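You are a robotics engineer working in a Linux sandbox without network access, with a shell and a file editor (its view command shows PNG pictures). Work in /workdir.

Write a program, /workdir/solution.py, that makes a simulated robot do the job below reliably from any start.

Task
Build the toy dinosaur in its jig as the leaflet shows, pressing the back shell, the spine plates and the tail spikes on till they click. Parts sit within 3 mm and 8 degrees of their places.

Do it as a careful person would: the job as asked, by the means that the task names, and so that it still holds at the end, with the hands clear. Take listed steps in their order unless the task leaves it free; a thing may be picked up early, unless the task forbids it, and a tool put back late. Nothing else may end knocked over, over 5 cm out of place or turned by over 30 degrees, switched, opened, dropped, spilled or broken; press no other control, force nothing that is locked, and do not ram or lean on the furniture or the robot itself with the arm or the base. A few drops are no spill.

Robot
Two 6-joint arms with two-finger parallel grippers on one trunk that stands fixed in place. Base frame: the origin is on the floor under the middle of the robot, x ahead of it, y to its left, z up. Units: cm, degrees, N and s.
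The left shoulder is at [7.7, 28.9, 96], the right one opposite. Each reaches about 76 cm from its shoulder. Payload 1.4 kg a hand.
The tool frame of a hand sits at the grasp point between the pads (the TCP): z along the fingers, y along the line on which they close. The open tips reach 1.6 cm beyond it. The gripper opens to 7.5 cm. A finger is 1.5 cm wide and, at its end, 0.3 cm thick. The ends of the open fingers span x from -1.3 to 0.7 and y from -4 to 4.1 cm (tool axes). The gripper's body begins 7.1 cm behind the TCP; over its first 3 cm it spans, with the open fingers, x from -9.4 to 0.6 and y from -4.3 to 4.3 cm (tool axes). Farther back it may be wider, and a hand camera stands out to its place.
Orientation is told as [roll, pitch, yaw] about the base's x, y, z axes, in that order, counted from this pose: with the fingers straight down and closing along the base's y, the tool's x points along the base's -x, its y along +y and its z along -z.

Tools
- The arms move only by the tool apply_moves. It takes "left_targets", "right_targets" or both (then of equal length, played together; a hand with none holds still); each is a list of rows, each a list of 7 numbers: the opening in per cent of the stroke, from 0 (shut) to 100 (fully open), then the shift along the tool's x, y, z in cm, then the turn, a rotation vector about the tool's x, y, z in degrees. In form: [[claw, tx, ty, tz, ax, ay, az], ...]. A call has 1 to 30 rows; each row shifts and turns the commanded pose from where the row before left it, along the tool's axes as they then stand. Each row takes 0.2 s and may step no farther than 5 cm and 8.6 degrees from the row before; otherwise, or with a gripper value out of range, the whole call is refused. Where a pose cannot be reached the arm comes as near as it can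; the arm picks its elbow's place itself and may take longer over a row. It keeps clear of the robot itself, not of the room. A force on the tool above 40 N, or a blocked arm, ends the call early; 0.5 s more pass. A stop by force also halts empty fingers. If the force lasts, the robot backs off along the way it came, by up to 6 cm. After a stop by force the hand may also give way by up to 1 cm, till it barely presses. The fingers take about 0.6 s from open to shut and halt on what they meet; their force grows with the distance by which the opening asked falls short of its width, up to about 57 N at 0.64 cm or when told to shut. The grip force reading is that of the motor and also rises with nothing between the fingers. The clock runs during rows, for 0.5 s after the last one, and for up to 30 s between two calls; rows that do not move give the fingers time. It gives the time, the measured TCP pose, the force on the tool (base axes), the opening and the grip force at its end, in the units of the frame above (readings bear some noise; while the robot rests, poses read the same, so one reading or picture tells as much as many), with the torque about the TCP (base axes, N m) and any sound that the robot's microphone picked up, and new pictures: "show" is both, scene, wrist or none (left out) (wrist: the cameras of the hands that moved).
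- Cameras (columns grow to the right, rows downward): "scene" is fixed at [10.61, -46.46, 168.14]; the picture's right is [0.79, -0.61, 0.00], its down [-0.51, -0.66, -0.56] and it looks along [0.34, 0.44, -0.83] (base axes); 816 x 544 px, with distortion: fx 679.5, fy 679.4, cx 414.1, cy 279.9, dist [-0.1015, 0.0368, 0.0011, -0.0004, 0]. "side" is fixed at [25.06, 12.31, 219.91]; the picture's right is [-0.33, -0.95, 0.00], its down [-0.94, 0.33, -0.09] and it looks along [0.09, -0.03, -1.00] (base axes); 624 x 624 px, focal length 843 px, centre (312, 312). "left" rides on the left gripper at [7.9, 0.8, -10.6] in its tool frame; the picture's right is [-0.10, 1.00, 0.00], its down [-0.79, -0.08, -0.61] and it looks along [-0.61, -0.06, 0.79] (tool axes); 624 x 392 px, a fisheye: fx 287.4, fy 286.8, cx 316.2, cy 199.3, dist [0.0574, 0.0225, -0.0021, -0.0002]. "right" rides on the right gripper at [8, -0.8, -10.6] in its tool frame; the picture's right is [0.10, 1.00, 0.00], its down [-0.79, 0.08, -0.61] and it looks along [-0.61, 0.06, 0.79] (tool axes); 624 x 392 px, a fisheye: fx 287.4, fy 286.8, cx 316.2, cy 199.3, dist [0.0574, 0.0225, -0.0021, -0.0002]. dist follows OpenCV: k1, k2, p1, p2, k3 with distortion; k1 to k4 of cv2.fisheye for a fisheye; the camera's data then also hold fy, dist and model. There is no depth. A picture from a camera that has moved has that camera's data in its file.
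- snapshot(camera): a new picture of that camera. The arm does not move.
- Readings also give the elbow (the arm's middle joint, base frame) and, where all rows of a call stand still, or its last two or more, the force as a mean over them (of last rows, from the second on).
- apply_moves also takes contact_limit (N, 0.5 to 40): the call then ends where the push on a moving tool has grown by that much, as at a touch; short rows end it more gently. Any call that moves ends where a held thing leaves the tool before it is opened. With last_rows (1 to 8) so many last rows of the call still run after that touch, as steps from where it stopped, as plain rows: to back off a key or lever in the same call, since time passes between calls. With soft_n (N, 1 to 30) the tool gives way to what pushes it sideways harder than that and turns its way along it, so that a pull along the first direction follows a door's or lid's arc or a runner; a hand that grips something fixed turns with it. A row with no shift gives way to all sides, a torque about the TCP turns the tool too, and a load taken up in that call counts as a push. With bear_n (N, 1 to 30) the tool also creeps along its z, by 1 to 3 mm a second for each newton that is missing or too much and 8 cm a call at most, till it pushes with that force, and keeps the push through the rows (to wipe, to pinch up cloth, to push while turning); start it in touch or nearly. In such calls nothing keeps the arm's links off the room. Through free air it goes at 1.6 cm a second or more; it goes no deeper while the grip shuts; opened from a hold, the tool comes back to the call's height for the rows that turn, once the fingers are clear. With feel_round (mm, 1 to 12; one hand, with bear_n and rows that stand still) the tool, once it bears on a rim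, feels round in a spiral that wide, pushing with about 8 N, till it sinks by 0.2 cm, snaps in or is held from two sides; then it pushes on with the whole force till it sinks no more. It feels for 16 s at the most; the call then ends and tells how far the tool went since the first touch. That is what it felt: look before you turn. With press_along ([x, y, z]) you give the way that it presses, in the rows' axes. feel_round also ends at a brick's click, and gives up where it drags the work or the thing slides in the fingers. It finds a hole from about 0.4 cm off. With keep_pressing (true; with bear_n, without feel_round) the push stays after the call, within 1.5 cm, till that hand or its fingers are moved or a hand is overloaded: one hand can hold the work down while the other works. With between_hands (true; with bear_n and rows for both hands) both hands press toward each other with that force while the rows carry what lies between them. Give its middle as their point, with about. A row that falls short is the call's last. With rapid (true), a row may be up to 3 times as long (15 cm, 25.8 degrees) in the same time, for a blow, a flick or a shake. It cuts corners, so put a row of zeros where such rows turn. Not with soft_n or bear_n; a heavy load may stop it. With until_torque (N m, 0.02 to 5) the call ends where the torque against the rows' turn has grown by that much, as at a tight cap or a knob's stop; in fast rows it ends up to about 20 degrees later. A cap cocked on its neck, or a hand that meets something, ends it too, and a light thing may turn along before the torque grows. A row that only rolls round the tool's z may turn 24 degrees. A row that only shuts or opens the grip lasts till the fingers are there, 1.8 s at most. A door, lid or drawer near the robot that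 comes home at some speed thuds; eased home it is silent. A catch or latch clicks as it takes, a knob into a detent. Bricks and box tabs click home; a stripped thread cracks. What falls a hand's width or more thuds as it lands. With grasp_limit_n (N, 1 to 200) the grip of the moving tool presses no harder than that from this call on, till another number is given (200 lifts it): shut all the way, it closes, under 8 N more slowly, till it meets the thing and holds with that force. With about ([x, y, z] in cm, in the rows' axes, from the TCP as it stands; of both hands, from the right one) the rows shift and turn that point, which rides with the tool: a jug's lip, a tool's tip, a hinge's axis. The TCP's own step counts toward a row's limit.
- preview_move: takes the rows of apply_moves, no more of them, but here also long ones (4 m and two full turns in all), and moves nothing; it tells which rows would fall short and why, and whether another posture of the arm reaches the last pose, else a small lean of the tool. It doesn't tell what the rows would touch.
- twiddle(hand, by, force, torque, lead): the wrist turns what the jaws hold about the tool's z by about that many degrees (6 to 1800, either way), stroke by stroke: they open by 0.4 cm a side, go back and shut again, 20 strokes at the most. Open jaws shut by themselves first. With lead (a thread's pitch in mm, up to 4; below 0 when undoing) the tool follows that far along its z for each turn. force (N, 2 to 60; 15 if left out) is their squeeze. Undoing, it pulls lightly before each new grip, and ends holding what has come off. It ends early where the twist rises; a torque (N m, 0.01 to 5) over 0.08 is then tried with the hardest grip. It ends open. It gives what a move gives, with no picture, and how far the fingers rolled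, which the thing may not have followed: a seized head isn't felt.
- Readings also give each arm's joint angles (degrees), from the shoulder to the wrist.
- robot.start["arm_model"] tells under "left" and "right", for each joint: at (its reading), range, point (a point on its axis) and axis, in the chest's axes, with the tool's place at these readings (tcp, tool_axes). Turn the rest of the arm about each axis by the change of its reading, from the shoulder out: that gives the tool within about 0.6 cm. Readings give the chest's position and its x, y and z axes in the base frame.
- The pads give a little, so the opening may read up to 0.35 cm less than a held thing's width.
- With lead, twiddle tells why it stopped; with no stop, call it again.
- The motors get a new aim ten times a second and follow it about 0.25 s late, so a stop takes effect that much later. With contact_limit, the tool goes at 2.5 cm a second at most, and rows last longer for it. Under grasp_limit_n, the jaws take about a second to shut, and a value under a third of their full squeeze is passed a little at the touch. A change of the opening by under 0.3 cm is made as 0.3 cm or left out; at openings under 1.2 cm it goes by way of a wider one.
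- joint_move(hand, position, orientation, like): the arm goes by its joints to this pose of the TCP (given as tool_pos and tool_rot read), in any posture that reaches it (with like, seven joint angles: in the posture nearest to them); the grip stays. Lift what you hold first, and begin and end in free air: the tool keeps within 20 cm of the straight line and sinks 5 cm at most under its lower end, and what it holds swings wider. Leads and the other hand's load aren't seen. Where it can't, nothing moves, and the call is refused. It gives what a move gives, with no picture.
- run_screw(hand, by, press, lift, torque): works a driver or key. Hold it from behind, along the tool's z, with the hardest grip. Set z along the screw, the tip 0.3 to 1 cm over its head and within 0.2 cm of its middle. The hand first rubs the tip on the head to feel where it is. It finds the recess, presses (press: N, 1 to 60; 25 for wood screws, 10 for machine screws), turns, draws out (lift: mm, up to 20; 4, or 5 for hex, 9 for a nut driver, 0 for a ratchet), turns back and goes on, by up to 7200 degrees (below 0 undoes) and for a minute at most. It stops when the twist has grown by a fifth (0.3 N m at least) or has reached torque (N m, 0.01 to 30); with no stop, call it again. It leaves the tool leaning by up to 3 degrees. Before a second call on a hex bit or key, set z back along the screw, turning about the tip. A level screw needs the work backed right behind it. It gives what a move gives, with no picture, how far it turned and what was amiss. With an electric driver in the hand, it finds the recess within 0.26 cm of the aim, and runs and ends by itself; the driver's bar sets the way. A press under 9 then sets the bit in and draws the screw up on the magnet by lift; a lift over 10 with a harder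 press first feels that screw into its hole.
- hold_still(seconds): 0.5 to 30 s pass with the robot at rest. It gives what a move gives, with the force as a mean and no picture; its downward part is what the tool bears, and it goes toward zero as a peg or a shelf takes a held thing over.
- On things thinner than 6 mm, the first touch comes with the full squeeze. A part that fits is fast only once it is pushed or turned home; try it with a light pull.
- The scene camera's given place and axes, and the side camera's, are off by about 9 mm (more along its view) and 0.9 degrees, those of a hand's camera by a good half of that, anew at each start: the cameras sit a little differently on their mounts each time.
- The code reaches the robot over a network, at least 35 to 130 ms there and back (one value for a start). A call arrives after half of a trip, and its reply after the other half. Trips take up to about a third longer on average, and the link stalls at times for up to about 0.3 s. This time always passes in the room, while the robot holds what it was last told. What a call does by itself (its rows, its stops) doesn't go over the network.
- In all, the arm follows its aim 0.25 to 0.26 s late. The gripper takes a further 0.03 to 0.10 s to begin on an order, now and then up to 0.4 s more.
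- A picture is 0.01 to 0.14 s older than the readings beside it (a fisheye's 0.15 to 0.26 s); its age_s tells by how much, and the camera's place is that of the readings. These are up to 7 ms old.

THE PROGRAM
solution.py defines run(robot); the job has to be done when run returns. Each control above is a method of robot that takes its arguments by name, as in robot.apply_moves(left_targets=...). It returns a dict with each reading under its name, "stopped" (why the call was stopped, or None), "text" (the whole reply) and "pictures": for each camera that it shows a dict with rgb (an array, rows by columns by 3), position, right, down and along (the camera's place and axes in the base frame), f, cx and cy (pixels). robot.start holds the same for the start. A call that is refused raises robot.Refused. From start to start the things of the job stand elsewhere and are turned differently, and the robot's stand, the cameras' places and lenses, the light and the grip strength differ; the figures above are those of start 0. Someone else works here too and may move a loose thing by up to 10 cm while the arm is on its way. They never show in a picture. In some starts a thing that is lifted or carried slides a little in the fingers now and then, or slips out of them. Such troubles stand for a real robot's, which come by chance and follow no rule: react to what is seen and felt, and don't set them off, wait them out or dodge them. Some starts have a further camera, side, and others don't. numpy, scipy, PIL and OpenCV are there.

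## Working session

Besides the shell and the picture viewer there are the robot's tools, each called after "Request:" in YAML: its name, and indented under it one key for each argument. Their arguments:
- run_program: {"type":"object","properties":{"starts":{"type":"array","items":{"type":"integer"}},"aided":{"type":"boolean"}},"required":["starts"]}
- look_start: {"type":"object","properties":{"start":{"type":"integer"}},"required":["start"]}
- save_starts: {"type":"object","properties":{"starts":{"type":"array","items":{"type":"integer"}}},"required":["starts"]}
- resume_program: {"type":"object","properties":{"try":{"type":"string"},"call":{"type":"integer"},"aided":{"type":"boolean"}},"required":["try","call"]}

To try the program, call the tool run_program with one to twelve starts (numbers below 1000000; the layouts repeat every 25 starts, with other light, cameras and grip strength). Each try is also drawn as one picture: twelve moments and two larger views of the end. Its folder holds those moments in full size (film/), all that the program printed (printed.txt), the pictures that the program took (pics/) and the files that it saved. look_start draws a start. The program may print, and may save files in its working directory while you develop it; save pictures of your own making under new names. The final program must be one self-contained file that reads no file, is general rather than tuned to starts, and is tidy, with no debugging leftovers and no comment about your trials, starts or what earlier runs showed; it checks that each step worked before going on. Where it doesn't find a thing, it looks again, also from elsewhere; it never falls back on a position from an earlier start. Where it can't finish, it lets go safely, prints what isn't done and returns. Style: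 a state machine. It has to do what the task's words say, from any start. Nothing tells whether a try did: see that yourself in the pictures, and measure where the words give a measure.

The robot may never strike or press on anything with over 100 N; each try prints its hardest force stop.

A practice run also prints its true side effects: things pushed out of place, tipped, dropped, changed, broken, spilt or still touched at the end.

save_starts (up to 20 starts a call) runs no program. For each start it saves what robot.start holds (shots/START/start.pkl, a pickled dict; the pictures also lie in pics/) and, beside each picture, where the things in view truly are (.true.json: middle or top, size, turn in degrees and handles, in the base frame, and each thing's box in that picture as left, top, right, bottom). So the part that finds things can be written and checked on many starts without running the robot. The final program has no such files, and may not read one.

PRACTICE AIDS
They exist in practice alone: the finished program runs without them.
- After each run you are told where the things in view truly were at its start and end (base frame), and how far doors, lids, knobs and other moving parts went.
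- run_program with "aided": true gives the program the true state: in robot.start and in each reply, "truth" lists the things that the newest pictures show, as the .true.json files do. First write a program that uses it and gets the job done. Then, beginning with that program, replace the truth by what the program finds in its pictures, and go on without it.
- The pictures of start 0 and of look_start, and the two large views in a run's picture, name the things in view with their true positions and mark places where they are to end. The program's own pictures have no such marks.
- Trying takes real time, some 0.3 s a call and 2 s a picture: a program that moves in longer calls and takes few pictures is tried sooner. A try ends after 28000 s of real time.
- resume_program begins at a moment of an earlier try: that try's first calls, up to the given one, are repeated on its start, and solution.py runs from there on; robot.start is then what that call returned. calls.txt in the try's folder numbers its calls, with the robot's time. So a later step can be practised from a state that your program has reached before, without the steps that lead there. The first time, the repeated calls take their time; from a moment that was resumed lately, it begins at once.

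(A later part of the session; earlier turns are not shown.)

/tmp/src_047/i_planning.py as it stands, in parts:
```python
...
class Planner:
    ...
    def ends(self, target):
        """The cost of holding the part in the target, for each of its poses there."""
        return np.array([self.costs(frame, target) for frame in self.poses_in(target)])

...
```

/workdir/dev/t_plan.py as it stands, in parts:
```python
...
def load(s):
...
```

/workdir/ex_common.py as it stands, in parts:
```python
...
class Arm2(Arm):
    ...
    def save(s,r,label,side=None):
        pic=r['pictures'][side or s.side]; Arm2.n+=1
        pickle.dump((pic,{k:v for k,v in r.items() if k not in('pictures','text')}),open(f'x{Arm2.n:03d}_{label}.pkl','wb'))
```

View /workdir/v/ends.png

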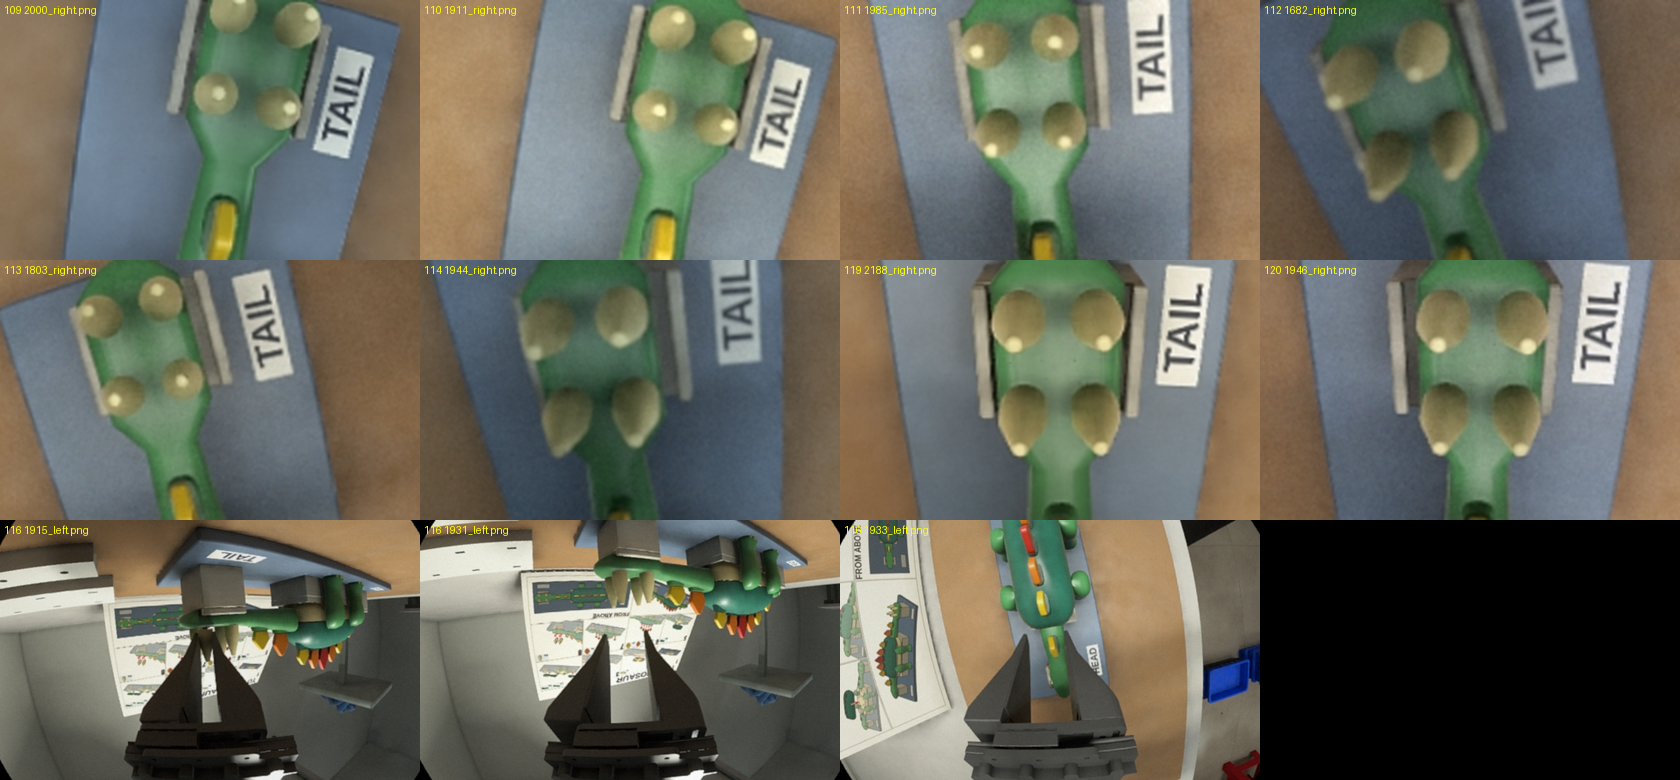

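```bash
cd /workdir && python3 - <<'E'
import glob,os,json
from PIL import Image,ImageDraw
t=[]
im=Image.open('runs/047_start116/pics/1931_left.png').convert('RGB').crop((230,20,430,150)).resize((800,520),Image.LANCZOS); t.append(im)
im=Image.open(sorted(glob.glob('runs/047_start116/film/11_*'))[0]).convert('RGB'); print(im.size); 
w,h=im.size; t.append(im.crop((int(w*.42),int(h*.36),int(w*.68),int(h*.62))).resize((800,520),Image.LANCZOS))
for f in ('2353_left.png','2309_left.png'):
    t.append(Image.open('runs/047_start115/pics/'+f).convert('RGB').resize((800,520),Image.LANCZOS))
o=Image.new('RGB',(1600,1040))
for k,x in enumerate(t): o.paste(x,(800*(k%2),520*(k//2)))
o.save('v/ends.png')
E
sed -n 95,200p src/k_builder.py; grep -n "PLAY" -A8 src/b*.py src/g_scene.py | head -30
```

```text
(640, 400)
                note('missing', self.scene.missing())  # dev
        self.scene.last_seen = []
        return self.choose

    def choose(self):
        """Picks the next site to fill, and plans how."""
        sites = next((todo for step in self.scene.steps if (todo := [site for site in step if not site.done])), None)
        if self.unchecked and (sites is None or sites[0].kind == "back"):
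            return self.inspect
        if self.straightenings < 6 and any(part.roll for part in self.scene.parts):
            return self.straighten
        if sites is None:
            return self.finish
        if self.target not in sites:
            self.target, self.setbacks = sites[0], 0
        if self.setbacks > MOST_SETBACKS:
            return self.finish
        if self.scene.last_seen:
            return self.search
        seated = self.target.part
        if seated is not None and seated.name == self.target.kind and self.may_press:
            return self.press_home
        parts = [part for part in self.scene.parts if part.name == self.target.kind and not part.fixed]
        if not parts:
            self.scene.last_seen.append(self.target.pose[:3, 3])
            raise Mishap(f"no {self.target.kind} is to be seen")
        self.move = next_move(self.scene, self.arms, parts if seated is None else [seated], self.target)
        note('PLAN', self.target.name, self.move.arm.side, 'cost %.1f' % self.move.cost, 'from', self.move.part.centre.round(1), 'to', self.move.site and self.move.site.name, self.move.pose[:3, 3].round(1), 'rough' * self.move.grasp.rough, self.move.grasp.frame[:3].T.round(2).tolist()[1:])  # dev
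        self.setbacks += self.move.site is not self.target
        if self.move.part.site is None and (np.isinf(self.move.cost) or self.failed_picks > 2):
            return self.shove
        if np.isinf(self.move.cost):
            self.scene.forget(self.move.part)
            raise Mishap(f"no {self.target.kind} is within reach")
        return self.fetch

    def shove(self):
        """Pushes a part that can't be picked up to another spot."""
        part, self.failed_picks = self.move.part, 0
        move = best_shove(self.scene, self.arms, part)
        note('SHOVE', part.name, move.arm.side, 'cost %.1f' % move.cost, (move.pose - part.pose)[:3, 3].round(1), (part.pose @ move.grasp.frame)[:3, 1:].T.round(2).tolist())  # dev
        if np.isfinite(move.cost):
            self.park(move.arm.partner)
            self.aim = move.arm, part.pose @ move.grasp.frame
            self.hands[move.arm].shove(part, move.grasp, (move.pose - part.pose)[:3, 3])
        else:
            self.scene.forget(part)
        return self.choose

    def fetch(self):
        move = self.move
        self.park(move.arm.partner)
        self.aim = move.arm, move.part.pose @ move.grasp.frame
        self.failed_picks += 1
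        self.hands[move.arm].take(move.part, move.grasp)
        self.failed_picks = 0
        return self.deliver

    def deliver(self):
        move, self.may_press = self.move, True
        self.unchecked |= move.part.name != "back"
        self.park(move.arm.partner)
        self.aim = move.arm, (np.eye(4) if move.site is None else move.site.pose) @ move.pose @ move.grasp.frame
        if move.site is None:
            self.hands[move.arm].set_down(move.pose)
        else:
            self.hands[move.arm].insert(move.site, move.pose)
        return self.choose

    def press_home(self):
        """Presses home the part that sits loose in the target."""
        part, self.may_press = self.target.part, False
        poke = part.name == "back"
        grasps = make_pokes() if poke else [grasp.turned(turn) for grasp in grasps_of(part.name)
                                            for turn in twins(part.name) if grasp.frame[2, 2] < -0.5]
        planner = Planner(self.scene, self.arms, part, grasps)
        move = planner.move(planner.costs(part.pose, None if poke else self.target), None, part.pose)
        note('PRESS', move.arm.side, 'cost %.1f' % move.cost, move.grasp.frame[:3].T.round(2).tolist()[1:])  # dev
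        if np.isfinite(move.cost):
            self.park(move.arm.partner)
            self.aim = move.arm, part.pose @ move.grasp.frame
            (Hand.press_on if poke else Hand.press_in)(self.hands[move.arm], part, move.grasp)
        if not self.target.done:
            raise Mishap(f"the {part.name} does not snap")
        return self.choose

    def straighten(self):
        """Sets upright a head or a tail that has rolled."""
        part = max(self.scene.parts, key=lambda part: abs(part.roll))
        self.straightenings += 1
        turns = [rolled(np.eye(4), -angle) for angle in np.arange(0, part.roll, np.copysign(30, part.roll))]
        planner = Planner(self.scene, self.arms, part, [grasp.turned(turn) for turn in turns for grasp in grasps_of(part.name)])
        start = planner.costs(part.pose, most_skew=60)
        for share in (1, 0.66, 0.5, 0.33):
            end = planner.costs(rolled(part.pose, -share * part.roll), None, np.isfinite(start), 60)
            move = planner.move(start + end, None, part.pose)
            if np.isfinite(move.cost):
                break
        note('STRAIGHTEN', part.name, '%.0f' % part.roll, share, move.arm.side, 'cost %.1f' % move.cost, move.grasp.frame[:3].T.round(2).tolist()[1:])  # dev
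        if np.isfinite(move.cost):
            self.park(move.arm.partner)
            self.aim = move.arm, part.pose @ move.grasp.frame
            self.hands[move.arm].straighten(part, move.grasp, share)
        return self.choose

    def inspect(self):
src/b2_leaflet.py:17:PLAY = {"belly": ([0.08, 0.15, 0.01], [0.4, 1, 1]), "back": ([0.1, 0.17, 0.08], [0.7, 1.5, 1]),
src/b2_leaflet.py-18-        "leg": ([0.15, 0.18, 0.02], [2, 1.5, 2.5]), "head": ([0.15, 0.18, 0.02], [0.7, 4, 2.5]),
src/b2_leaflet.py-19-        "tail": ([0.15, 0.18, 0.02], [0.7, 4, 2.5]), **{kind: ([0.12, 0.12, 0.05], 2.5) for kind in ("spike", *PLATES)}}
src/b2_leaflet.py-20-
src/b2_leaflet.py-21-
src/b2_leaflet.py-22-class Site:
src/b2_leaflet.py-23-    """A place for a part: on the bench, or on the part that sits in another site."""
src/b2_leaflet.py-24-
src/b2_leaflet.py-25-    def __init__(self, name, kind, host, position, yaw=0, snaps=False):
--
src/g_scene.py:152:            shifts, turns = PLAY[part.name]
src/g_scene.py-153-            return seat, stiffness(shifts + 0.003 * abs(part.roll) * Z, turns + 0.03 * abs(part.roll) * X)
src/g_scene.py-154-        if part.lies_flat:
src/g_scene.py-155-            sight = unit(part.centre - view.eye)
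src/g_scene.py-156-            spread = [0.4 * sight[2] ** 2 + 0.01, 0.4, 0.015]
src/g_scene.py-157-            return self.nearest_rest(part), stiffness(spread, [0.4, 0.4, 5], rotation(Z * heading(sight)))
src/g_scene.py-158-        return part.pose, stiffness([0.3, 0.3, 0.08], 3)
src/g_scene.py-159-
src/g_scene.py-160-    def track(self, part, view, bodies):
```

View /workdir/v/ends.png

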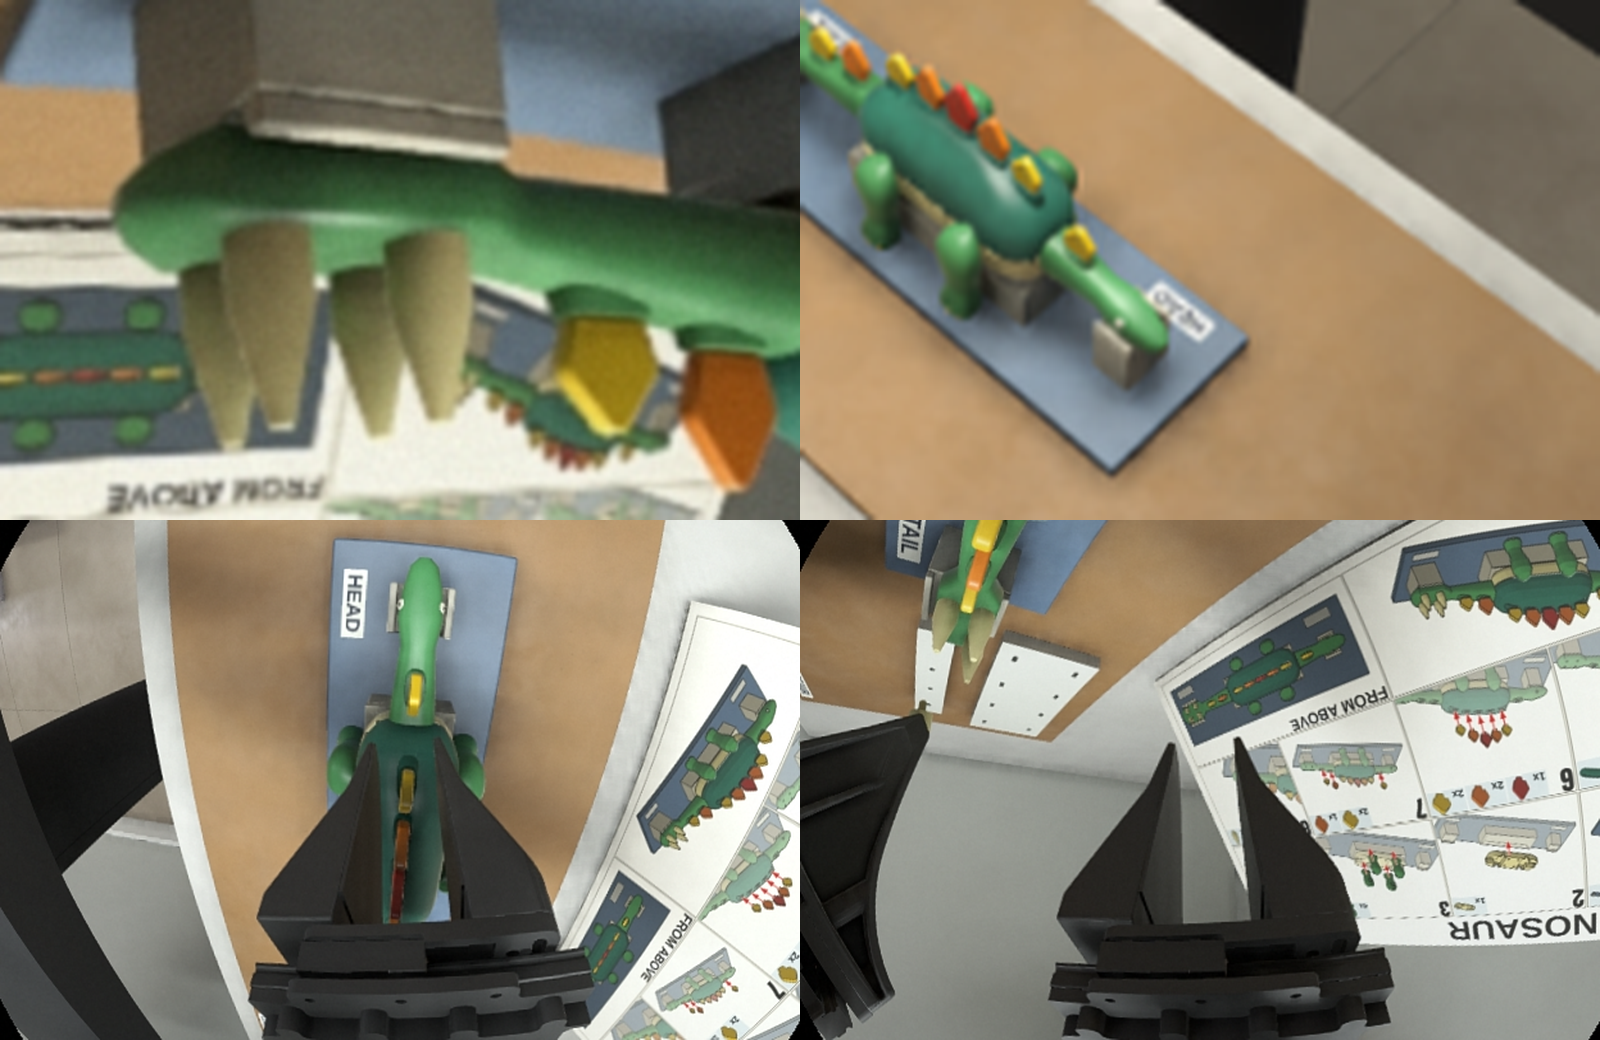

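```bash
cd /workdir && python3 - <<'E'
import glob,os,json,numpy as np,cv2
from PIL import Image,ImageDraw
d='runs/047_start115/pics'
P=np.array([49.0,13.2,78.3]); tiles=[]
for f in sorted(glob.glob(d+'/*.json'),key=lambda f:int(os.path.basename(f).split('_')[0])):
    c=json.load(open(f))
    if c.get('model')!='fisheye': continue
    R=np.array([c['right'],c['down'],c['along']]); v=P-np.array(c['position']); q=R@v; r=np.linalg.norm(v)
    if q[2]<=0 or r>26 or -v[2]/r<0.78: continue
    th=np.arccos(q[2]/r); u=q[:2]/np.linalg.norm(q[:2])*th*c['f']+[c['cx'],c['cy']]
    if not(40<u[0]<584 and 30<u[1]<330): continue
    img=cv2.imread(f[:-5]+'.png')
    g=np.mgrid[0:240,0:240]; X=P+np.stack([(g[1]-150)/26.,-(g[0]-120)/26.,0*g[0]],-1)
    Q=(X-np.array(c['position']))@R.T; t=np.arctan2(np.hypot(Q[...,0],Q[...,1]),Q[...,2]); k=c['dist']; td=t*(1+k[0]*t**2+k[1]*t**4)
    s=td/np.hypot(Q[...,0],Q[...,1])*c['f']
    w=cv2.remap(img,(Q[...,0]*s+c['cx']).astype('f'),(Q[...,1]*s+c['cy']).astype('f'),cv2.INTER_CUBIC)
    cv2.putText(w,os.path.basename(f)[:-5],(3,14),0,.5,(0,255,255),1); tiles.append(w)
print(len(tiles))
tiles=tiles[::max(1,-(-len(tiles)//35))]
while len(tiles)%7: tiles.append(tiles[0]*0)
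cv2.imwrite('v/ends.png',np.vstack([np.hstack(tiles[i:i+7]) for i in range(0,len(tiles),7)]))
E
sed -n '/def insert/,/def press_on/p' src/j_skills.py | grep -v '# dev' | head -150
```

```text
30
    def insert(self, site, twin):
        """Lowers the held part into a site, presses it home if the grasp allows that, and lets go."""
        arm, part = self.arm, self.arm.held
        arm.sounds.clear()
        presses = 2 * (site.kind == part.name != "back" and site.snaps)
        for count in range(len(FEELERS)):
            inside = self.enter(site, twin, count)
            if inside and presses:
                presses, inside = presses - 1, self.press(carry(arm.grasp, ENTRIES[part.name].key))
                self.relax()
            if inside or arm.snapped or not self.draw_out(site):
                break
        else:
            raise Stuck(f"the {part.name} does not go in")
        self.let_go(site.pose @ twin, site, site.kind == part.name and (arm.snapped or not site.snaps))
        self.study(part)

    def press(self, point):
        """Presses down harder and harder till something snaps home, and eases off.

        Returns False if the part can't be in its seat: it slid off, or it bore a push that must have snapped it.
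        """
        arm, resting, start, before = self.arm, self.arm.command, self.arm.angles, self.arm.pose
        commands = resting + np.outer(PRESSES, arm.pushing(-Z, point))
        force, slid = 0, False
        for force, command in zip(PRESSES[room_from_robot(arm, commands) > -0.3], commands):
            if not arm.follow([command] * 2):
                force = 0
                break
            slid = length(twist_between(before, arm.pose, point)[:3]) > 0.7 + 0.04 * force
            if arm.snapped or slid:
                break
        for share in (0.65, 0.35, 0.12, 0) if force else ():
            self.check(arm.follow([resting + arm.angles - start + arm.pushing(-Z * force * share, point)]))
        return arm.snapped or not slid and force < 23

    def press_in(self, part, grasp):
        """Grips a part that sits loose in its site, and presses it home."""
        arm, site = self.arm, part.site
        arm.sounds.clear()
        self.grab(part, grasp)
        key = carry(arm.grasp, ENTRIES[part.name].key)
        self.bear_down(LIGHT_PUSH, key, 0.3)
        self.press(key)
        self.relax()
        self.let_go(part.pose, site, arm.snapped)
        self.study(part)

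    def shove(self, part, grasp, shift):
        """Pushes a lying part along the ground with the shut fingers."""
        self.surround(part, grasp)
        self.slide(shifted(self.arm.pose, shift), 0.6)
        self.rise(hover_height(part, part.pose, grasp, None))
        part.pose = shifted(part.pose, shift)
        self.scene.forget(part)

    def straighten(self, part, grasp, share):
        """Rolls the head or the tail back in its place, by a share of the way to upright."""
        arm = self.arm
        self.surround(part, grasp)
        if part.roll:
            self.check(arm.grip(0, grasp_limit_n=10))
            start, frame, roll = arm.pose, part.pose, share * part.roll
            for angle in np.linspace(0, -roll, int(abs(roll) / 6) + 2)[1:]:
                part.pose = rolled(frame, angle)
                self.check(arm.step(part.pose @ inverse(frame) @ start, gain=0))
        self.withdraw(part, grasp, part.pose)
        self.study(part)

    def press_on(self, part, poke):
```

View /workdir/v/ends.png

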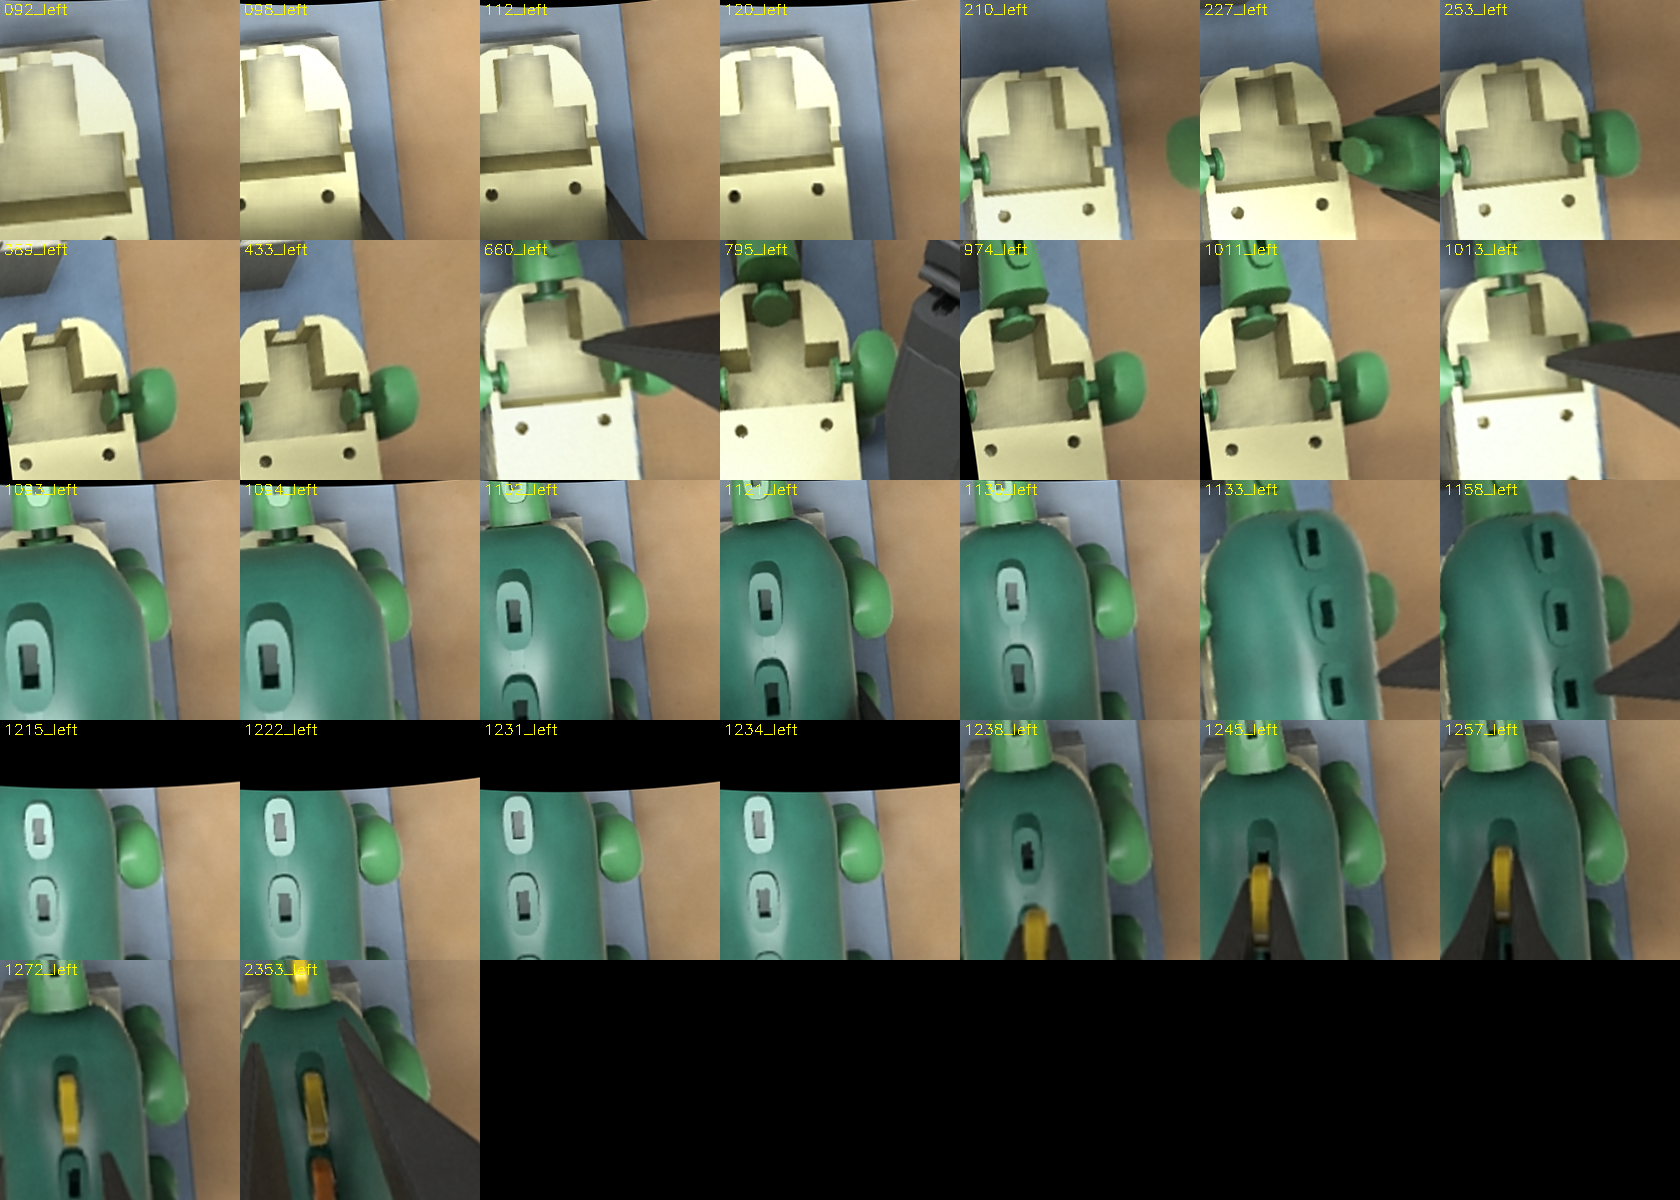

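```bash
cd /workdir && cmp solution.py /tmp/tidy_047.py && printf 'def run(robot):\n    robot.snapshot(camera="scene")\n' > solution.py; sed -n '975,985p' runs/047_start115/calls.txt | tr '\n' ';'; echo; for r in runs/046_start*; do echo $r; grep -h INSPECT $r/*.txt | cut -c1-420 | sed 's/head.*//' ; done 2>/dev/null | head -50
```

```text
975 1220.3 s apply_moves;976 1222.0 s apply_moves;977 1222.7 s apply_moves;978 1223.7 s apply_moves;979 1224.5 s apply_moves;980 1225.2 s apply_moves;981 1226.0 s apply_moves;982 1226.7 s apply_moves;983 1232.4 s apply_moves;984 1233.1 s apply_moves;985 1234.1 s apply_moves;
runs/046_start100
735 893s INSPECT leg [0.57 0.4 ] [0.9 -0.4 0.0|-0.6 -1.1 0.6] leg [0.46 0.43] [1.9 1.6 0.3|1.8 1.5 -0.4] leg [0.59 0.77] [0.7 -0.6 -0.2|0.2 -1.7 4.2] leg [0.86] [-0.3 1.4 0.0|1.2 -0.6 0.1] 
1965 2450s INSPECT leg [0.61] [0.7 -0.9 -0.4|0.5 0.3 -0.6] leg [0.34 0.39] [2.9 -0.6 0.1|1.2 -0.3 -5.7] leg [0.77] [0.5 -1.1 -0.2|0.6 0.4 -0.2] leg [0.82] [-0.5 -1.5 0.3|0.2 -0.3 -1.1] 
runs/046_start101
522 622s INSPECT leg [0.6  0.43] [0.8 1.8 -0.1|-0.6 -2.2 -0.2] leg [0.81 0.79] [-0.1 0.7 0.2|1.5 -0.1 -0.7] leg [0.56 0.77] [0.3 0.8 -0.2|0.8 0.4 1.0] leg [0.85] [-0.2 1.2 0.1|1.5 -0.0 -1.9] 
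1777 2273s INSPECT leg [0.65 0.86] [0.1 -0.2 0.0|0.7 0.3 -0.3] leg [0.73 0.89] [-0.9 -1.4 0.1|1.7 0.0 -1.1] leg [] [0.1 0.0 -0.2|1.0 0.0 -0.3] leg [0.7] [-0.8 -0.6 -0.1|0.8 0.1 -1.5] 
runs/046_start102
622 747s INSPECT leg [0.6  0.74] [0.9 1.4 0.3|0.3 -0.7 -1.4] leg [0.84] [0.6 1.8 -0.0|0.3 -0.2 0.7] leg [0.66 0.68] [0.8 0.2 0.2|0.0 0.2 2.2] leg [] [0.1 1.2 -0.1|0.3 -0.5 -0.7] 
3083 3690s INSPECT leg [0.69 0.68] [0.7 -0.7 -0.5|-0.4 -0.1 -0.1] leg [0.81] [-0.0 -0.2 0.1|-1.1 -0.7 -0.1] leg [0.72] [0.6 -1.1 -0.7|-0.3 -0.4 0.5] leg [] [-0.4 0.2 -0.1|0.4 -1.4 -0.7] 
runs/046_start103
651 702s INSPECT leg [0.79] [0.3 0.5 0.2|0.5 -1.1 -1.8] leg [0.82 0.73] [0.2 0.6 0.1|0.5 -0.5 -1.9] leg [0.73 0.61] [0.8 0.0 -0.0|0.0 0.0 0.7] leg [0.84 0.82] [-0.3 0.3 -0.1|1.0 1.8 -3.4] 
1783 2085s INSPECT leg [0.71 0.76] [0.4 0.0 -0.2|1.8 -1.2 2.2] leg [0.86 0.9 ] [-0.3 0.2 0.5|0.6 -0.0 0.3] leg [0.64 0.73] [0.7 -0.0 -0.6|0.9 -0.0 1.9] leg [0.8  0.84] [-0.6 -0.4 0.1|0.5 0.0 -0.6] 
runs/046_start104
622 729s INSPECT leg [0.74 0.74] [0.9 2.6 -0.1|0.6 0.3 -1.1] leg [] [0.6 -0.1 0.2|-2.0 -0.8 -0.8] leg [0.68 0.62] [0.4 2.1 -0.2|0.7 -0.1 -3.0] leg [0.84 0.86] [0.9 1.4 0.2|2.0 -0.7 -3.7] 
1836 2298s INSPECT leg [0.66] [-0.1 0.7 0.3|-0.3 0.9 1.2] leg [0.6  0.89] [-0.1 0.7 0.4|1.8 -1.0 -0.1] leg [0.74] [0.8 0.2 -0.4|0.9 0.4 0.1] leg [0.82] [0.1 0.3 -0.4|0.8 -0.2 -0.1] 
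runs/046_start105
620 700s INSPECT leg [0.76 0.74] [0.5 1.8 0.3|0.1 0.7 -2.8] leg [] [0.8 1.2 -0.1|0.3 0.0 0.3] leg [0.7  0.67] [-0.6 1.0 0.1|0.5 0.3 0.2] leg [0.78 0.84] [0.7 1.3 -0.2|2.1 -0.0 -1.8] 
2147 2526s INSPECT leg [0.64 0.89] [0.2 0.5 0.4|1.2 1.2 0.1] leg [] [-0.9 1.2 -0.7|1.6 1.1 -0.1] leg [0.71] [0.4 0.1 0.7|0.6 -0.4 2.3] leg [0.9] [-0.7 0.9 -0.4|-0.0 0.5 -1.4] 
runs/046_start106
533 637s INSPECT leg [0.66 0.59] [0.8 3.2 0.2|3.1 0.1 -0.9] leg [] [0.2 2.4 0.1|2.7 2.5 4.2] leg [0.6] [1.1 2.3 -0.1|1.1 -1.5 0.9] leg [0.65 0.77] [1.2 2.1 -0.1|2.0 -1.1 -2.5] 
1922 2404s INSPECT leg [0.74] [0.5 0.7 -0.0|1.0 -0.4 -0.3] leg [0.62] [-0.6 -0.7 0.4|0.9 -0.3 -1.0] leg [0.66] [0.1 0.3 -0.5|1.3 -0.3 -0.2] leg [] [-0.3 -1.0 -0.0|0.5 -0.3 -0.4] 
runs/046_start107
521 602s INSPECT leg [0.65 0.66] [0.8 1.4 0.4|0.2 -0.2 -0.4] leg [0.82] [0.9 2.0 -0.1|0.1 -0.2 -0.1] leg [0.61 0.69] [1.0 0.4 0.3|-0.2 -0.2 1.8] leg [0.9] [0.7 0.8 -0.2|0.4 0.2 -0.9] 
2164 2677s INSPECT leg [0.75] [0.6 -0.6 -0.1|-0.4 -0.1 1.4] leg [0.87] [-0.4 -0.0 0.3|-0.4 -0.5 -0.2] leg [0.6] [0.5 -0.9 -0.3|-0.2 -0.5 1.9] leg [0.75] [0.1 -0.2 0.1|-1.2 -1.2 0.0] 
runs/046_start108
628 734s INSPECT leg [0.82 0.65] [0.9 2.3 0.3|0.6 -1.1 -1.6] leg [0.9] [0.3 1.9 -0.3|0.6 -0.0 -1.9] leg [0.7  0.64] [-0.6 0.1 0.3|0.4 -0.0 -0.2] leg [0.85 0.81] [0.6 1.7 -0.2|1.2 0.6 -2.0] 
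2897 3567s INSPECT leg [0.8] [0.5 1.2 -0.0|-0.3 0.1 -1.0] leg [0.89] [-0.2 0.9 0.3|-1.2 -0.4 0.5] leg [0.71] [0.6 0.4 -0.3|-1.0 0.3 2.2] leg [0.77] [-0.1 0.8 0.0|-0.6 -0.9 -0.6] 
runs/046_start97
785 974s INSPECT leg [0.8  0.65] [1.1 2.9 0.3|-0.5 -1.4 -0.7] leg [] [0.7 0.4 -0.2|-0.7 0.5 -1.3] leg [0.71 0.65] [0.7 0.8 0.3|-0.1 0.3 1.5] leg [0.85 0.85] [0.8 1.5 -0.1|0.8 0.8 -2.9] 
2457 3019s INSPECT leg [0.78] [0.5 0.3 -0.0|-0.3 0.0 -0.7] leg [0.84] [-0.4 0.1 0.2|-0.3 -0.4 0.3] leg [0.74] [0.3 0.3 -0.2|-0.7 0.1 1.2] leg [0.8] [0.0 0.2 -0.0|-0.6 -1.0 0.3] 
runs/046_start98
568 683s INSPECT leg [0.67 0.67] [0.9 -0.2 -0.1|0.8 -0.8 -0.6] leg [0.82] [0.8 0.8 0.4|2.7 -1.9 -0.8] leg [0.64 0.73] [0.8 0.4 -0.3|0.5 -0.3 1.9] leg [0.78 0.88] [0.4 -0.2 0.2|1.0 -1.4 -0.5] 
1937 2404s INSPECT leg [0.63] [1.1 2.3 0.8|0.1 1.7 -1.9] leg [0.61] [0.7 0.2 -0.2|0.1 0.7 -1.0] leg [] [-1.4 3.4 0.2|0.8 1.0 0.0] leg [0.64] [-1.0 -0.3 -0.8|0.8 0.4 0.6] 
runs/046_start99
1203 1338s INSPECT leg [0.17 0.22] [-2.1 0.5 0.3|0.1 1.9 2.1] leg [0.84] [-1.0 1.0 -0.3|-0.0 1.1 0.2] leg [0.57 0.62] [0.5 1.9 0.4|0.8 -1.1 0.8] leg [0.83] [-0.4 2.0 -0.3|2.0 1.0 -2.2] 
1343 1512s INSPECT leg [0.59 0.67] [-0.1 1.5 0.3|0.8 -0.2 1.5] leg [0.83] [0.0 2.4 0.2|0.7 1.0 -0.5] leg [0.57 0.62] [-0.1 1.6 -0.1|0.4 0.4 -1.3] leg [0.79] [0.4 2.9 -0.3|2.9 1.1 -3.0] 
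2729 3217s INSPECT leg [0.9] [-0.4 -0.3 0.5|1.4 1.1 1.1] leg [0.75] [-1.1 0.2 -0.2|-0.6 0.3 -0.9] leg [0.79] [0.0 -0.4 0.1|1.4 1.6 1.5] leg [0.46] [-1.3 -0.5 -0.5|0.7 -0.3 -0.2] 
```

Request:
resume_program:
  try: "047_start115"
  call: 980

```text
start 115: the program ran to its end; ended at 1225 s after 1 calls; force stops 0; side effects: dino back is still touched; picture: runs/048_start115/film.png
truly, at the start (base frame, cm): belly shell middle [47.2, 39.6, 74.1], turned -98.0 degrees; dinosaur leg middle [44.6, 51.6, 74.8], turned 67.0 degrees; dinosaur leg middle [27.8, 45.0, 74.8], turned 90.0 degrees; dinosaur leg middle [29.9, 31.0, 75.6], turned 35.0 degrees; dinosaur leg middle [36.3, 22.8, 75.6], turned -126.0 degrees; dinosaur head middle [30.3, -26.0, 74.1], turned -92.0 degrees; dinosaur tail middle [29.8, -2.1, 74.1], turned 75.0 degrees; back shell middle [64.4, 34.2, 74.2], turned 139.0 degrees; small spine plate middle [51.0, -21.0, 74.6], turned -90.0 degrees; medium spine plate middle [51.0, -31.0, 74.9], turned -90.0 degrees; large spine plate middle [56.5, -21.0, 75.2], turned -90.0 degrees; medium spine plate middle [51.0, -16.0, 74.9], turned -90.0 degrees; small spine plate middle [56.5, -16.0, 74.6], turned -90.0 degrees; medium spine plate middle [56.5, -26.0, 74.9], turned -90.0 degrees; small spine plate middle [51.0, -26.0, 74.6], turned -90.0 degrees; small spine plate middle [56.5, -31.0, 74.6], turned -90.0 degrees
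truly, at the end (base frame, cm): belly shell middle [46.0, 9.9, 77.3], turned -90.0 degrees; dinosaur leg middle [42.7, 6.8, 76.6], turned 91.0 degrees; dinosaur leg middle [49.3, 6.8, 76.6], turned -88.0 degrees; dinosaur leg middle [42.7, 13.3, 76.7], turned 88.0 degrees; dinosaur leg middle [49.3, 13.5, 76.8], turned -86.0 degrees; dinosaur head middle [45.9, 20.3, 78.4], turned -88.0 degrees; dinosaur tail middle [46.1, -2.6, 78.3], turned -89.0 degrees; back shell middle [64.2, 34.2, 77.7], turned 139.0 degrees; small spine plate middle [51.0, -21.0, 74.6], turned -90.0 degrees; medium spine plate middle [51.0, -31.0, 74.9], turned -90.0 degrees; large spine plate middle [56.5, -21.0, 75.2], turned -90.0 degrees; medium spine plate middle [51.0, -16.0, 74.9], turned -90.0 degrees; small spine plate middle [56.5, -16.0, 74.6], turned -90.0 degrees; medium spine plate middle [56.5, -26.0, 74.9], turned -90.0 degrees; small spine plate middle [51.0, -26.0, 74.6], turned -90.0 degrees; small spine plate middle [56.5, -31.0, 74.6], turned -90.0 degrees
```

```bash
cd /workdir && cp /tmp/tidy_047.py solution.py && for s in $(seq 109 120); do cmp solution.py runs/047_start$s/solution.py; done; echo restored; cat runs/047_start1*/calls.txt | awk '{$1="";$2="";print}' | sort | uniq -c | sort -rn | head; sed -n 1,22p solution.py; sed -n 40,75p src/b2_leaflet.py; tail -12 solution.py; grep -niE "#.*(start [0-9]|trial|run [0-9]|debug|todo)" solution.py | head
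```

```text
restored
  22913   s apply_moves
     58   s joint_move
"""Builds the toy dinosaur in its jig.

Units are cm, degrees, N and s; poses are 4 x 4 matrices. The "world" frame has
its origin on the mat under the jig's cradle, and the head end of the jig at +y.
"""
import collections
import contextlib
import functools
import itertools
import re

import cv2
import numpy as np
from scipy import ndimage
from scipy.spatial import ConvexHull


# ---------------------------------------------------------------- geometry

X, Y, Z = np.eye(3)
DOWN = np.diag([-1.0, 1, -1, 1])


    @property
    def rolls(self):
        """Whether a push at its side would roll the part that it is on."""
        return self.host is not None and self.host.kind in ("head", "tail") and self.kind in PLATES

    def takes(self, kind):
        """Whether a part of this kind can be put here now. Any plate stands in any slot."""
        fits = kind == self.kind or kind in PLATES and self.kind in (None, *PLATES)
        return fits and self.part is None and (self.host is None or self.host.done)


def make_steps():
    """The leaflet's steps, each a list of sites that may be filled in any order."""
    small, medium, large = PLATES
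    belly = Site("belly shell", "belly", None, (0, 0, 5.87), 90)
    legs = [Site("leg", "leg", belly, (x, 2.75 * side, -4.87), 90 * side) for x in (3.2, -3.2) for side in (1, -1)]
    head = Site("head", "head", belly, (6.85, 0, -1.67))
    tail = Site("tail", "tail", belly, (-6.85, 0, -1.67), 180)
    back = Site("back shell", "back", belly, (0, 0, 0), snaps=True)
    ridge = [Site(kind + " on the back", kind, back, (x, 0, z), snaps=True)
             for (x, z), kind in zip(BACK_SLOTS, (small, medium, large, medium, small))]
    ends = [Site(f"{kind} on the {host.name}", kind, host, (x, 0, z), snaps=True)
            for (x, z), kind, host in zip([NECK_SLOT, *TAIL_SLOTS], (small, medium, small), (head, tail, tail))]
    spikes = [Site("tail spike", "spike", tail, hole, snaps=True) for hole in CLUB_HOLES]
    return [[belly], legs, [head, tail], [back], ridge, ends, spikes]


def make_rack_slots():
    return [Site("rack", None, None, (x, -25.76 - 5 * k, 1.2), 90) for x in (5, 10.5) for k in range(4)]
            with contextlib.suppress(Mishap, self.robot.Refused):
                self.park(arm)
        return self.report

    def report(self):
        todo = [site.name for step in self.scene.steps for site in step if not site.done]
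        print("Not done: " + ", ".join(todo) if todo else "The dinosaur is built.")


def run(robot):
    builder = Builder(robot)
    builder.run(builder.prepare)
```

```bash
cd /workdir && python3 - <<'E'
import numpy as np
# end poses copied from run 047: belly, legs, head, tail, back, plates  (x, y, z, turn)
D={109:"36.1 -0.4 77.3 -90;39.4 2.9 76.7 -87;32.8 2.9 76.7 87;39.4 -3.5 76.7 -87;32.8 -3.5 76.7 87;36.1 10.0 78.4 -90;36.0 -13.0 78.3 -90;36.1 -0.4 80.2 90;36.1 4.4 82.5 -89;36.1 -2.8 83.2 91;36.1 -0.4 83.5 -90;36.1 2.0 83.2 -90;36.1 8.2 80.3 -89;36.0 -8.8 80.5 90;36.1 -5.2 82.5 -90;36.0 -11.5 79.8 90",
110:"36.0 -0.1 77.3 -90;39.3 3.0 76.7 -94;32.7 3.0 76.7 94;32.7 -3.4 76.6 92;39.3 -3.4 76.7 -94;36.1 10.2 78.4 -90;36.0 -12.7 78.3 -89;36.0 -0.1 80.2 -90;36.0 4.7 82.5 -89;36.0 -2.5 83.2 90;36.0 -0.1 83.5 -90;36.0 2.3 83.2 -90;36.1 8.4 80.3 90;35.9 -8.6 80.5 90;36.0 -4.9 82.5 -91;36.0 -11.3 79.8 92",
111:"36.0 9.9 77.3 -90;32.7 6.6 76.6 93;39.3 6.6 76.7 -92;32.7 13.0 76.6 92;39.3 13.0 76.7 -93;36.1 20.2 78.4 -91;36.1 -2.7 78.3 -90;36.0 9.9 80.2 90;36.0 5.1 82.5 -88;36.0 7.5 83.2 -89;36.0 9.9 83.5 -91;36.0 12.3 83.2 -90;36.1 18.4 80.3 -89;36.1 1.5 80.5 91;36.0 14.7 82.5 90;36.1 -1.2 79.8 91",
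112:"45.9 9.7 77.3 -91;42.7 12.9 76.6 90;49.3 12.9 76.7 -90;42.6 6.5 76.7 90;49.2 6.4 76.6 -91;46.0 20.1 78.4 -90;45.9 -2.9 78.3 -89;45.9 9.7 80.2 89;46.0 14.5 82.5 -94;45.9 7.3 83.2 85;45.9 9.7 83.5 -90;46.0 12.1 83.2 -89;45.9 -1.5 79.8 -89;45.9 1.2 80.5 -89;45.9 4.9 82.5 -90;46.0 18.2 80.3 90",
113:"41.1 -15.1 77.3 91;44.4 -11.9 76.6 -89;37.8 -18.3 76.6 88;44.5 -18.3 76.7 -89;37.8 -11.9 76.6 89;41.2 -4.7 78.4 -91;41.3 -27.7 78.3 -90;41.1 -15.1 80.2 -89;41.0 -10.3 82.5 91;41.2 -17.5 83.2 -89;41.1 -15.1 83.5 92;41.1 -12.7 83.2 -89;41.1 -6.6 80.3 -91;41.2 -23.5 80.5 90;41.2 -19.9 82.5 -87;41.3 -26.2 79.8 91",
114:"41.0 14.8 77.3 -89;44.3 18.0 76.7 -93;37.8 11.5 76.6 94;44.4 11.6 76.7 -92;37.7 17.9 76.6 92;41.0 25.2 78.4 -90;41.2 2.2 78.3 -90;41.0 14.8 80.2 -89;41.0 19.6 82.5 -91;41.1 12.4 83.2 91;41.0 14.8 83.5 -89;41.0 17.2 83.2 -88;41.0 23.3 80.3 -89;41.2 6.3 80.5 -88;41.2 3.6 79.8 91;41.1 10.0 82.5 91",
115:"46.1 9.9 77.3 -89;42.8 6.8 76.6 88;49.4 6.7 76.7 -89;42.8 13.2 76.6 87;49.4 13.3 76.7 -81;46.0 20.3 78.4 -89;46.2 -2.6 78.3 -90;46.1 9.9 80.2 90;46.1 14.7 82.5 -90;46.1 7.5 83.2 90;46.1 9.9 83.5 -91;46.1 12.3 83.2 -91;46.1 18.5 80.3 -91;46.2 1.5 80.5 90;46.1 5.1 82.5 89;46.2 -1.2 79.8 -90",
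116:"46.0 19.8 77.3 89;42.7 23.0 76.6 89;49.3 22.9 76.7 -92;49.3 16.5 76.6 -93;42.6 16.6 76.6 90;46.1 30.2 78.4 -91;46.1 7.2 78.3 -89;46.0 19.8 80.2 89;46.1 24.6 82.5 -92;46.0 11.3 80.5 -89;46.0 19.8 83.5 -90;46.0 22.2 83.2 -89;46.1 8.6 79.8 -87;45.9 17.4 83.2 -96;45.9 15.0 82.5 -90;46.1 28.3 80.3 -87",
117:"51.0 9.6 77.3 -90;54.3 12.8 76.7 -90;47.7 6.5 76.7 89;47.7 12.9 76.6 90;54.3 6.5 76.6 -90;51.1 20.0 78.4 -90;51.1 -3.0 78.3 -90;51.0 9.6 80.2 90;51.0 4.8 82.5 -89;51.0 12.0 83.2 90;51.0 9.6 83.5 -91;51.0 7.2 83.2 -89;51.1 -1.5 79.8 93;51.1 1.2 80.5 -90;51.1 14.4 82.5 -93;51.1 18.2 80.3 -90",
118:"36.1 9.7 77.3 90;32.8 12.9 76.7 93;39.4 6.5 76.7 -91;32.7 6.5 76.7 95;39.4 12.9 76.7 -91;36.1 20.1 78.4 -89;36.0 -3.0 78.3 -91;36.1 9.7 80.2 -90;36.1 14.5 82.5 -90;36.1 7.3 83.2 -89;36.1 9.7 83.5 -90;36.1 12.1 83.2 -88;36.1 18.3 80.3 -90;36.1 1.2 80.5 91;36.1 4.9 82.5 -89;36.0 -1.5 79.8 90",
119:"36.0 19.6 77.3 89;39.4 16.4 76.6 -89;32.7 16.4 76.7 91;39.3 22.8 76.6 -89;32.7 22.8 76.6 91;36.1 30.0 78.4 -91;36.0 7.1 78.3 -89;36.0 19.6 80.2 -91;36.0 24.4 82.5 90;36.0 17.2 83.2 -88;36.0 19.6 83.5 -90;36.0 22.0 83.2 88;36.1 28.2 80.3 -91;36.0 11.2 80.5 -87;36.0 14.8 82.5 -91;36.0 8.5 79.8 91",
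120:"36.0 19.7 77.3 -91;39.2 16.5 76.6 -89;32.7 23.0 76.6 89;39.3 22.9 76.6 -91;32.6 16.5 76.7 92;36.1 30.2 78.4 -91;35.8 7.1 78.3 -90;36.0 19.7 80.2 89;36.0 24.5 82.5 -90;35.9 17.3 83.2 -90;36.0 19.7 83.5 -91;36.0 22.1 83.2 -93;35.9 14.9 82.5 -91;35.8 11.3 80.5 -89;36.1 28.3 80.3 -90;35.8 8.6 79.8 91"}
N=np.array([(0,0,0),(3.3,3.2,-.65),(-3.3,3.2,-.65),(3.3,-3.2,-.65),(-3.3,-3.2,-.65),(0,10.4,1.1),(0,-12.6,1),(0,0,2.9),(0,4.8,5.2),(0,-4.8,5.2),(0,2.4,5.9),(0,-2.4,5.9),(0,0,6.2),(0,8.55,3),(0,-8.45,3.2),(0,-11.15,2.5)])
for s,t in D.items():
    A=np.array([[float(x) for x in p.split()] for p in t.split(';')]); R=A[:,:3]-A[0,:3]
    d=np.linalg.norm(R[:,None]-N,axis=2); assert len(set(d.argmin(1)))==16
    legs=all(np.sign(a[3])==-np.sign(r[0]) for a,r in zip(A[1:5],R[1:5]))
    print(s,'worst mm %.1f'%(10*d.min(1).max()),'worst deg vs jig',np.abs(np.abs(A[:,3])-90).max(),'vs belly',np.abs((A[:,3]-A[0,3]+90)%180-90).max(),'legs right way',legs)
E
```

```text
109 worst mm 1.1 worst deg vs jig 3.0 vs belly 3.0 legs right way True
110 worst mm 1.4 worst deg vs jig 4.0 vs belly 4.0 legs right way True
111 worst mm 1.4 worst deg vs jig 3.0 vs belly 3.0 legs right way True
112 worst mm 1.1 worst deg vs jig 5.0 vs belly 4.0 legs right way True
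113 worst mm 2.1 worst deg vs jig 3.0 vs belly 3.0 legs right way True
114 worst mm 2.1 worst deg vs jig 4.0 vs belly 4.0 legs right way True
115 worst mm 2.1 worst deg vs jig 9.0 vs belly 8.0 legs right way True
116 worst mm 1.1 worst deg vs jig 6.0 vs belly 5.0 legs right way True
117 worst mm 1.1 worst deg vs jig 3.0 vs belly 3.0 legs right way True
118 worst mm 1.4 worst deg vs jig 5.0 vs belly 5.0 legs right way True
119 worst mm 1.1 worst deg vs jig 3.0 vs belly 4.0 legs right way True
120 worst mm 2.1 worst deg vs jig 3.0 vs belly 3.0 legs right way True
```

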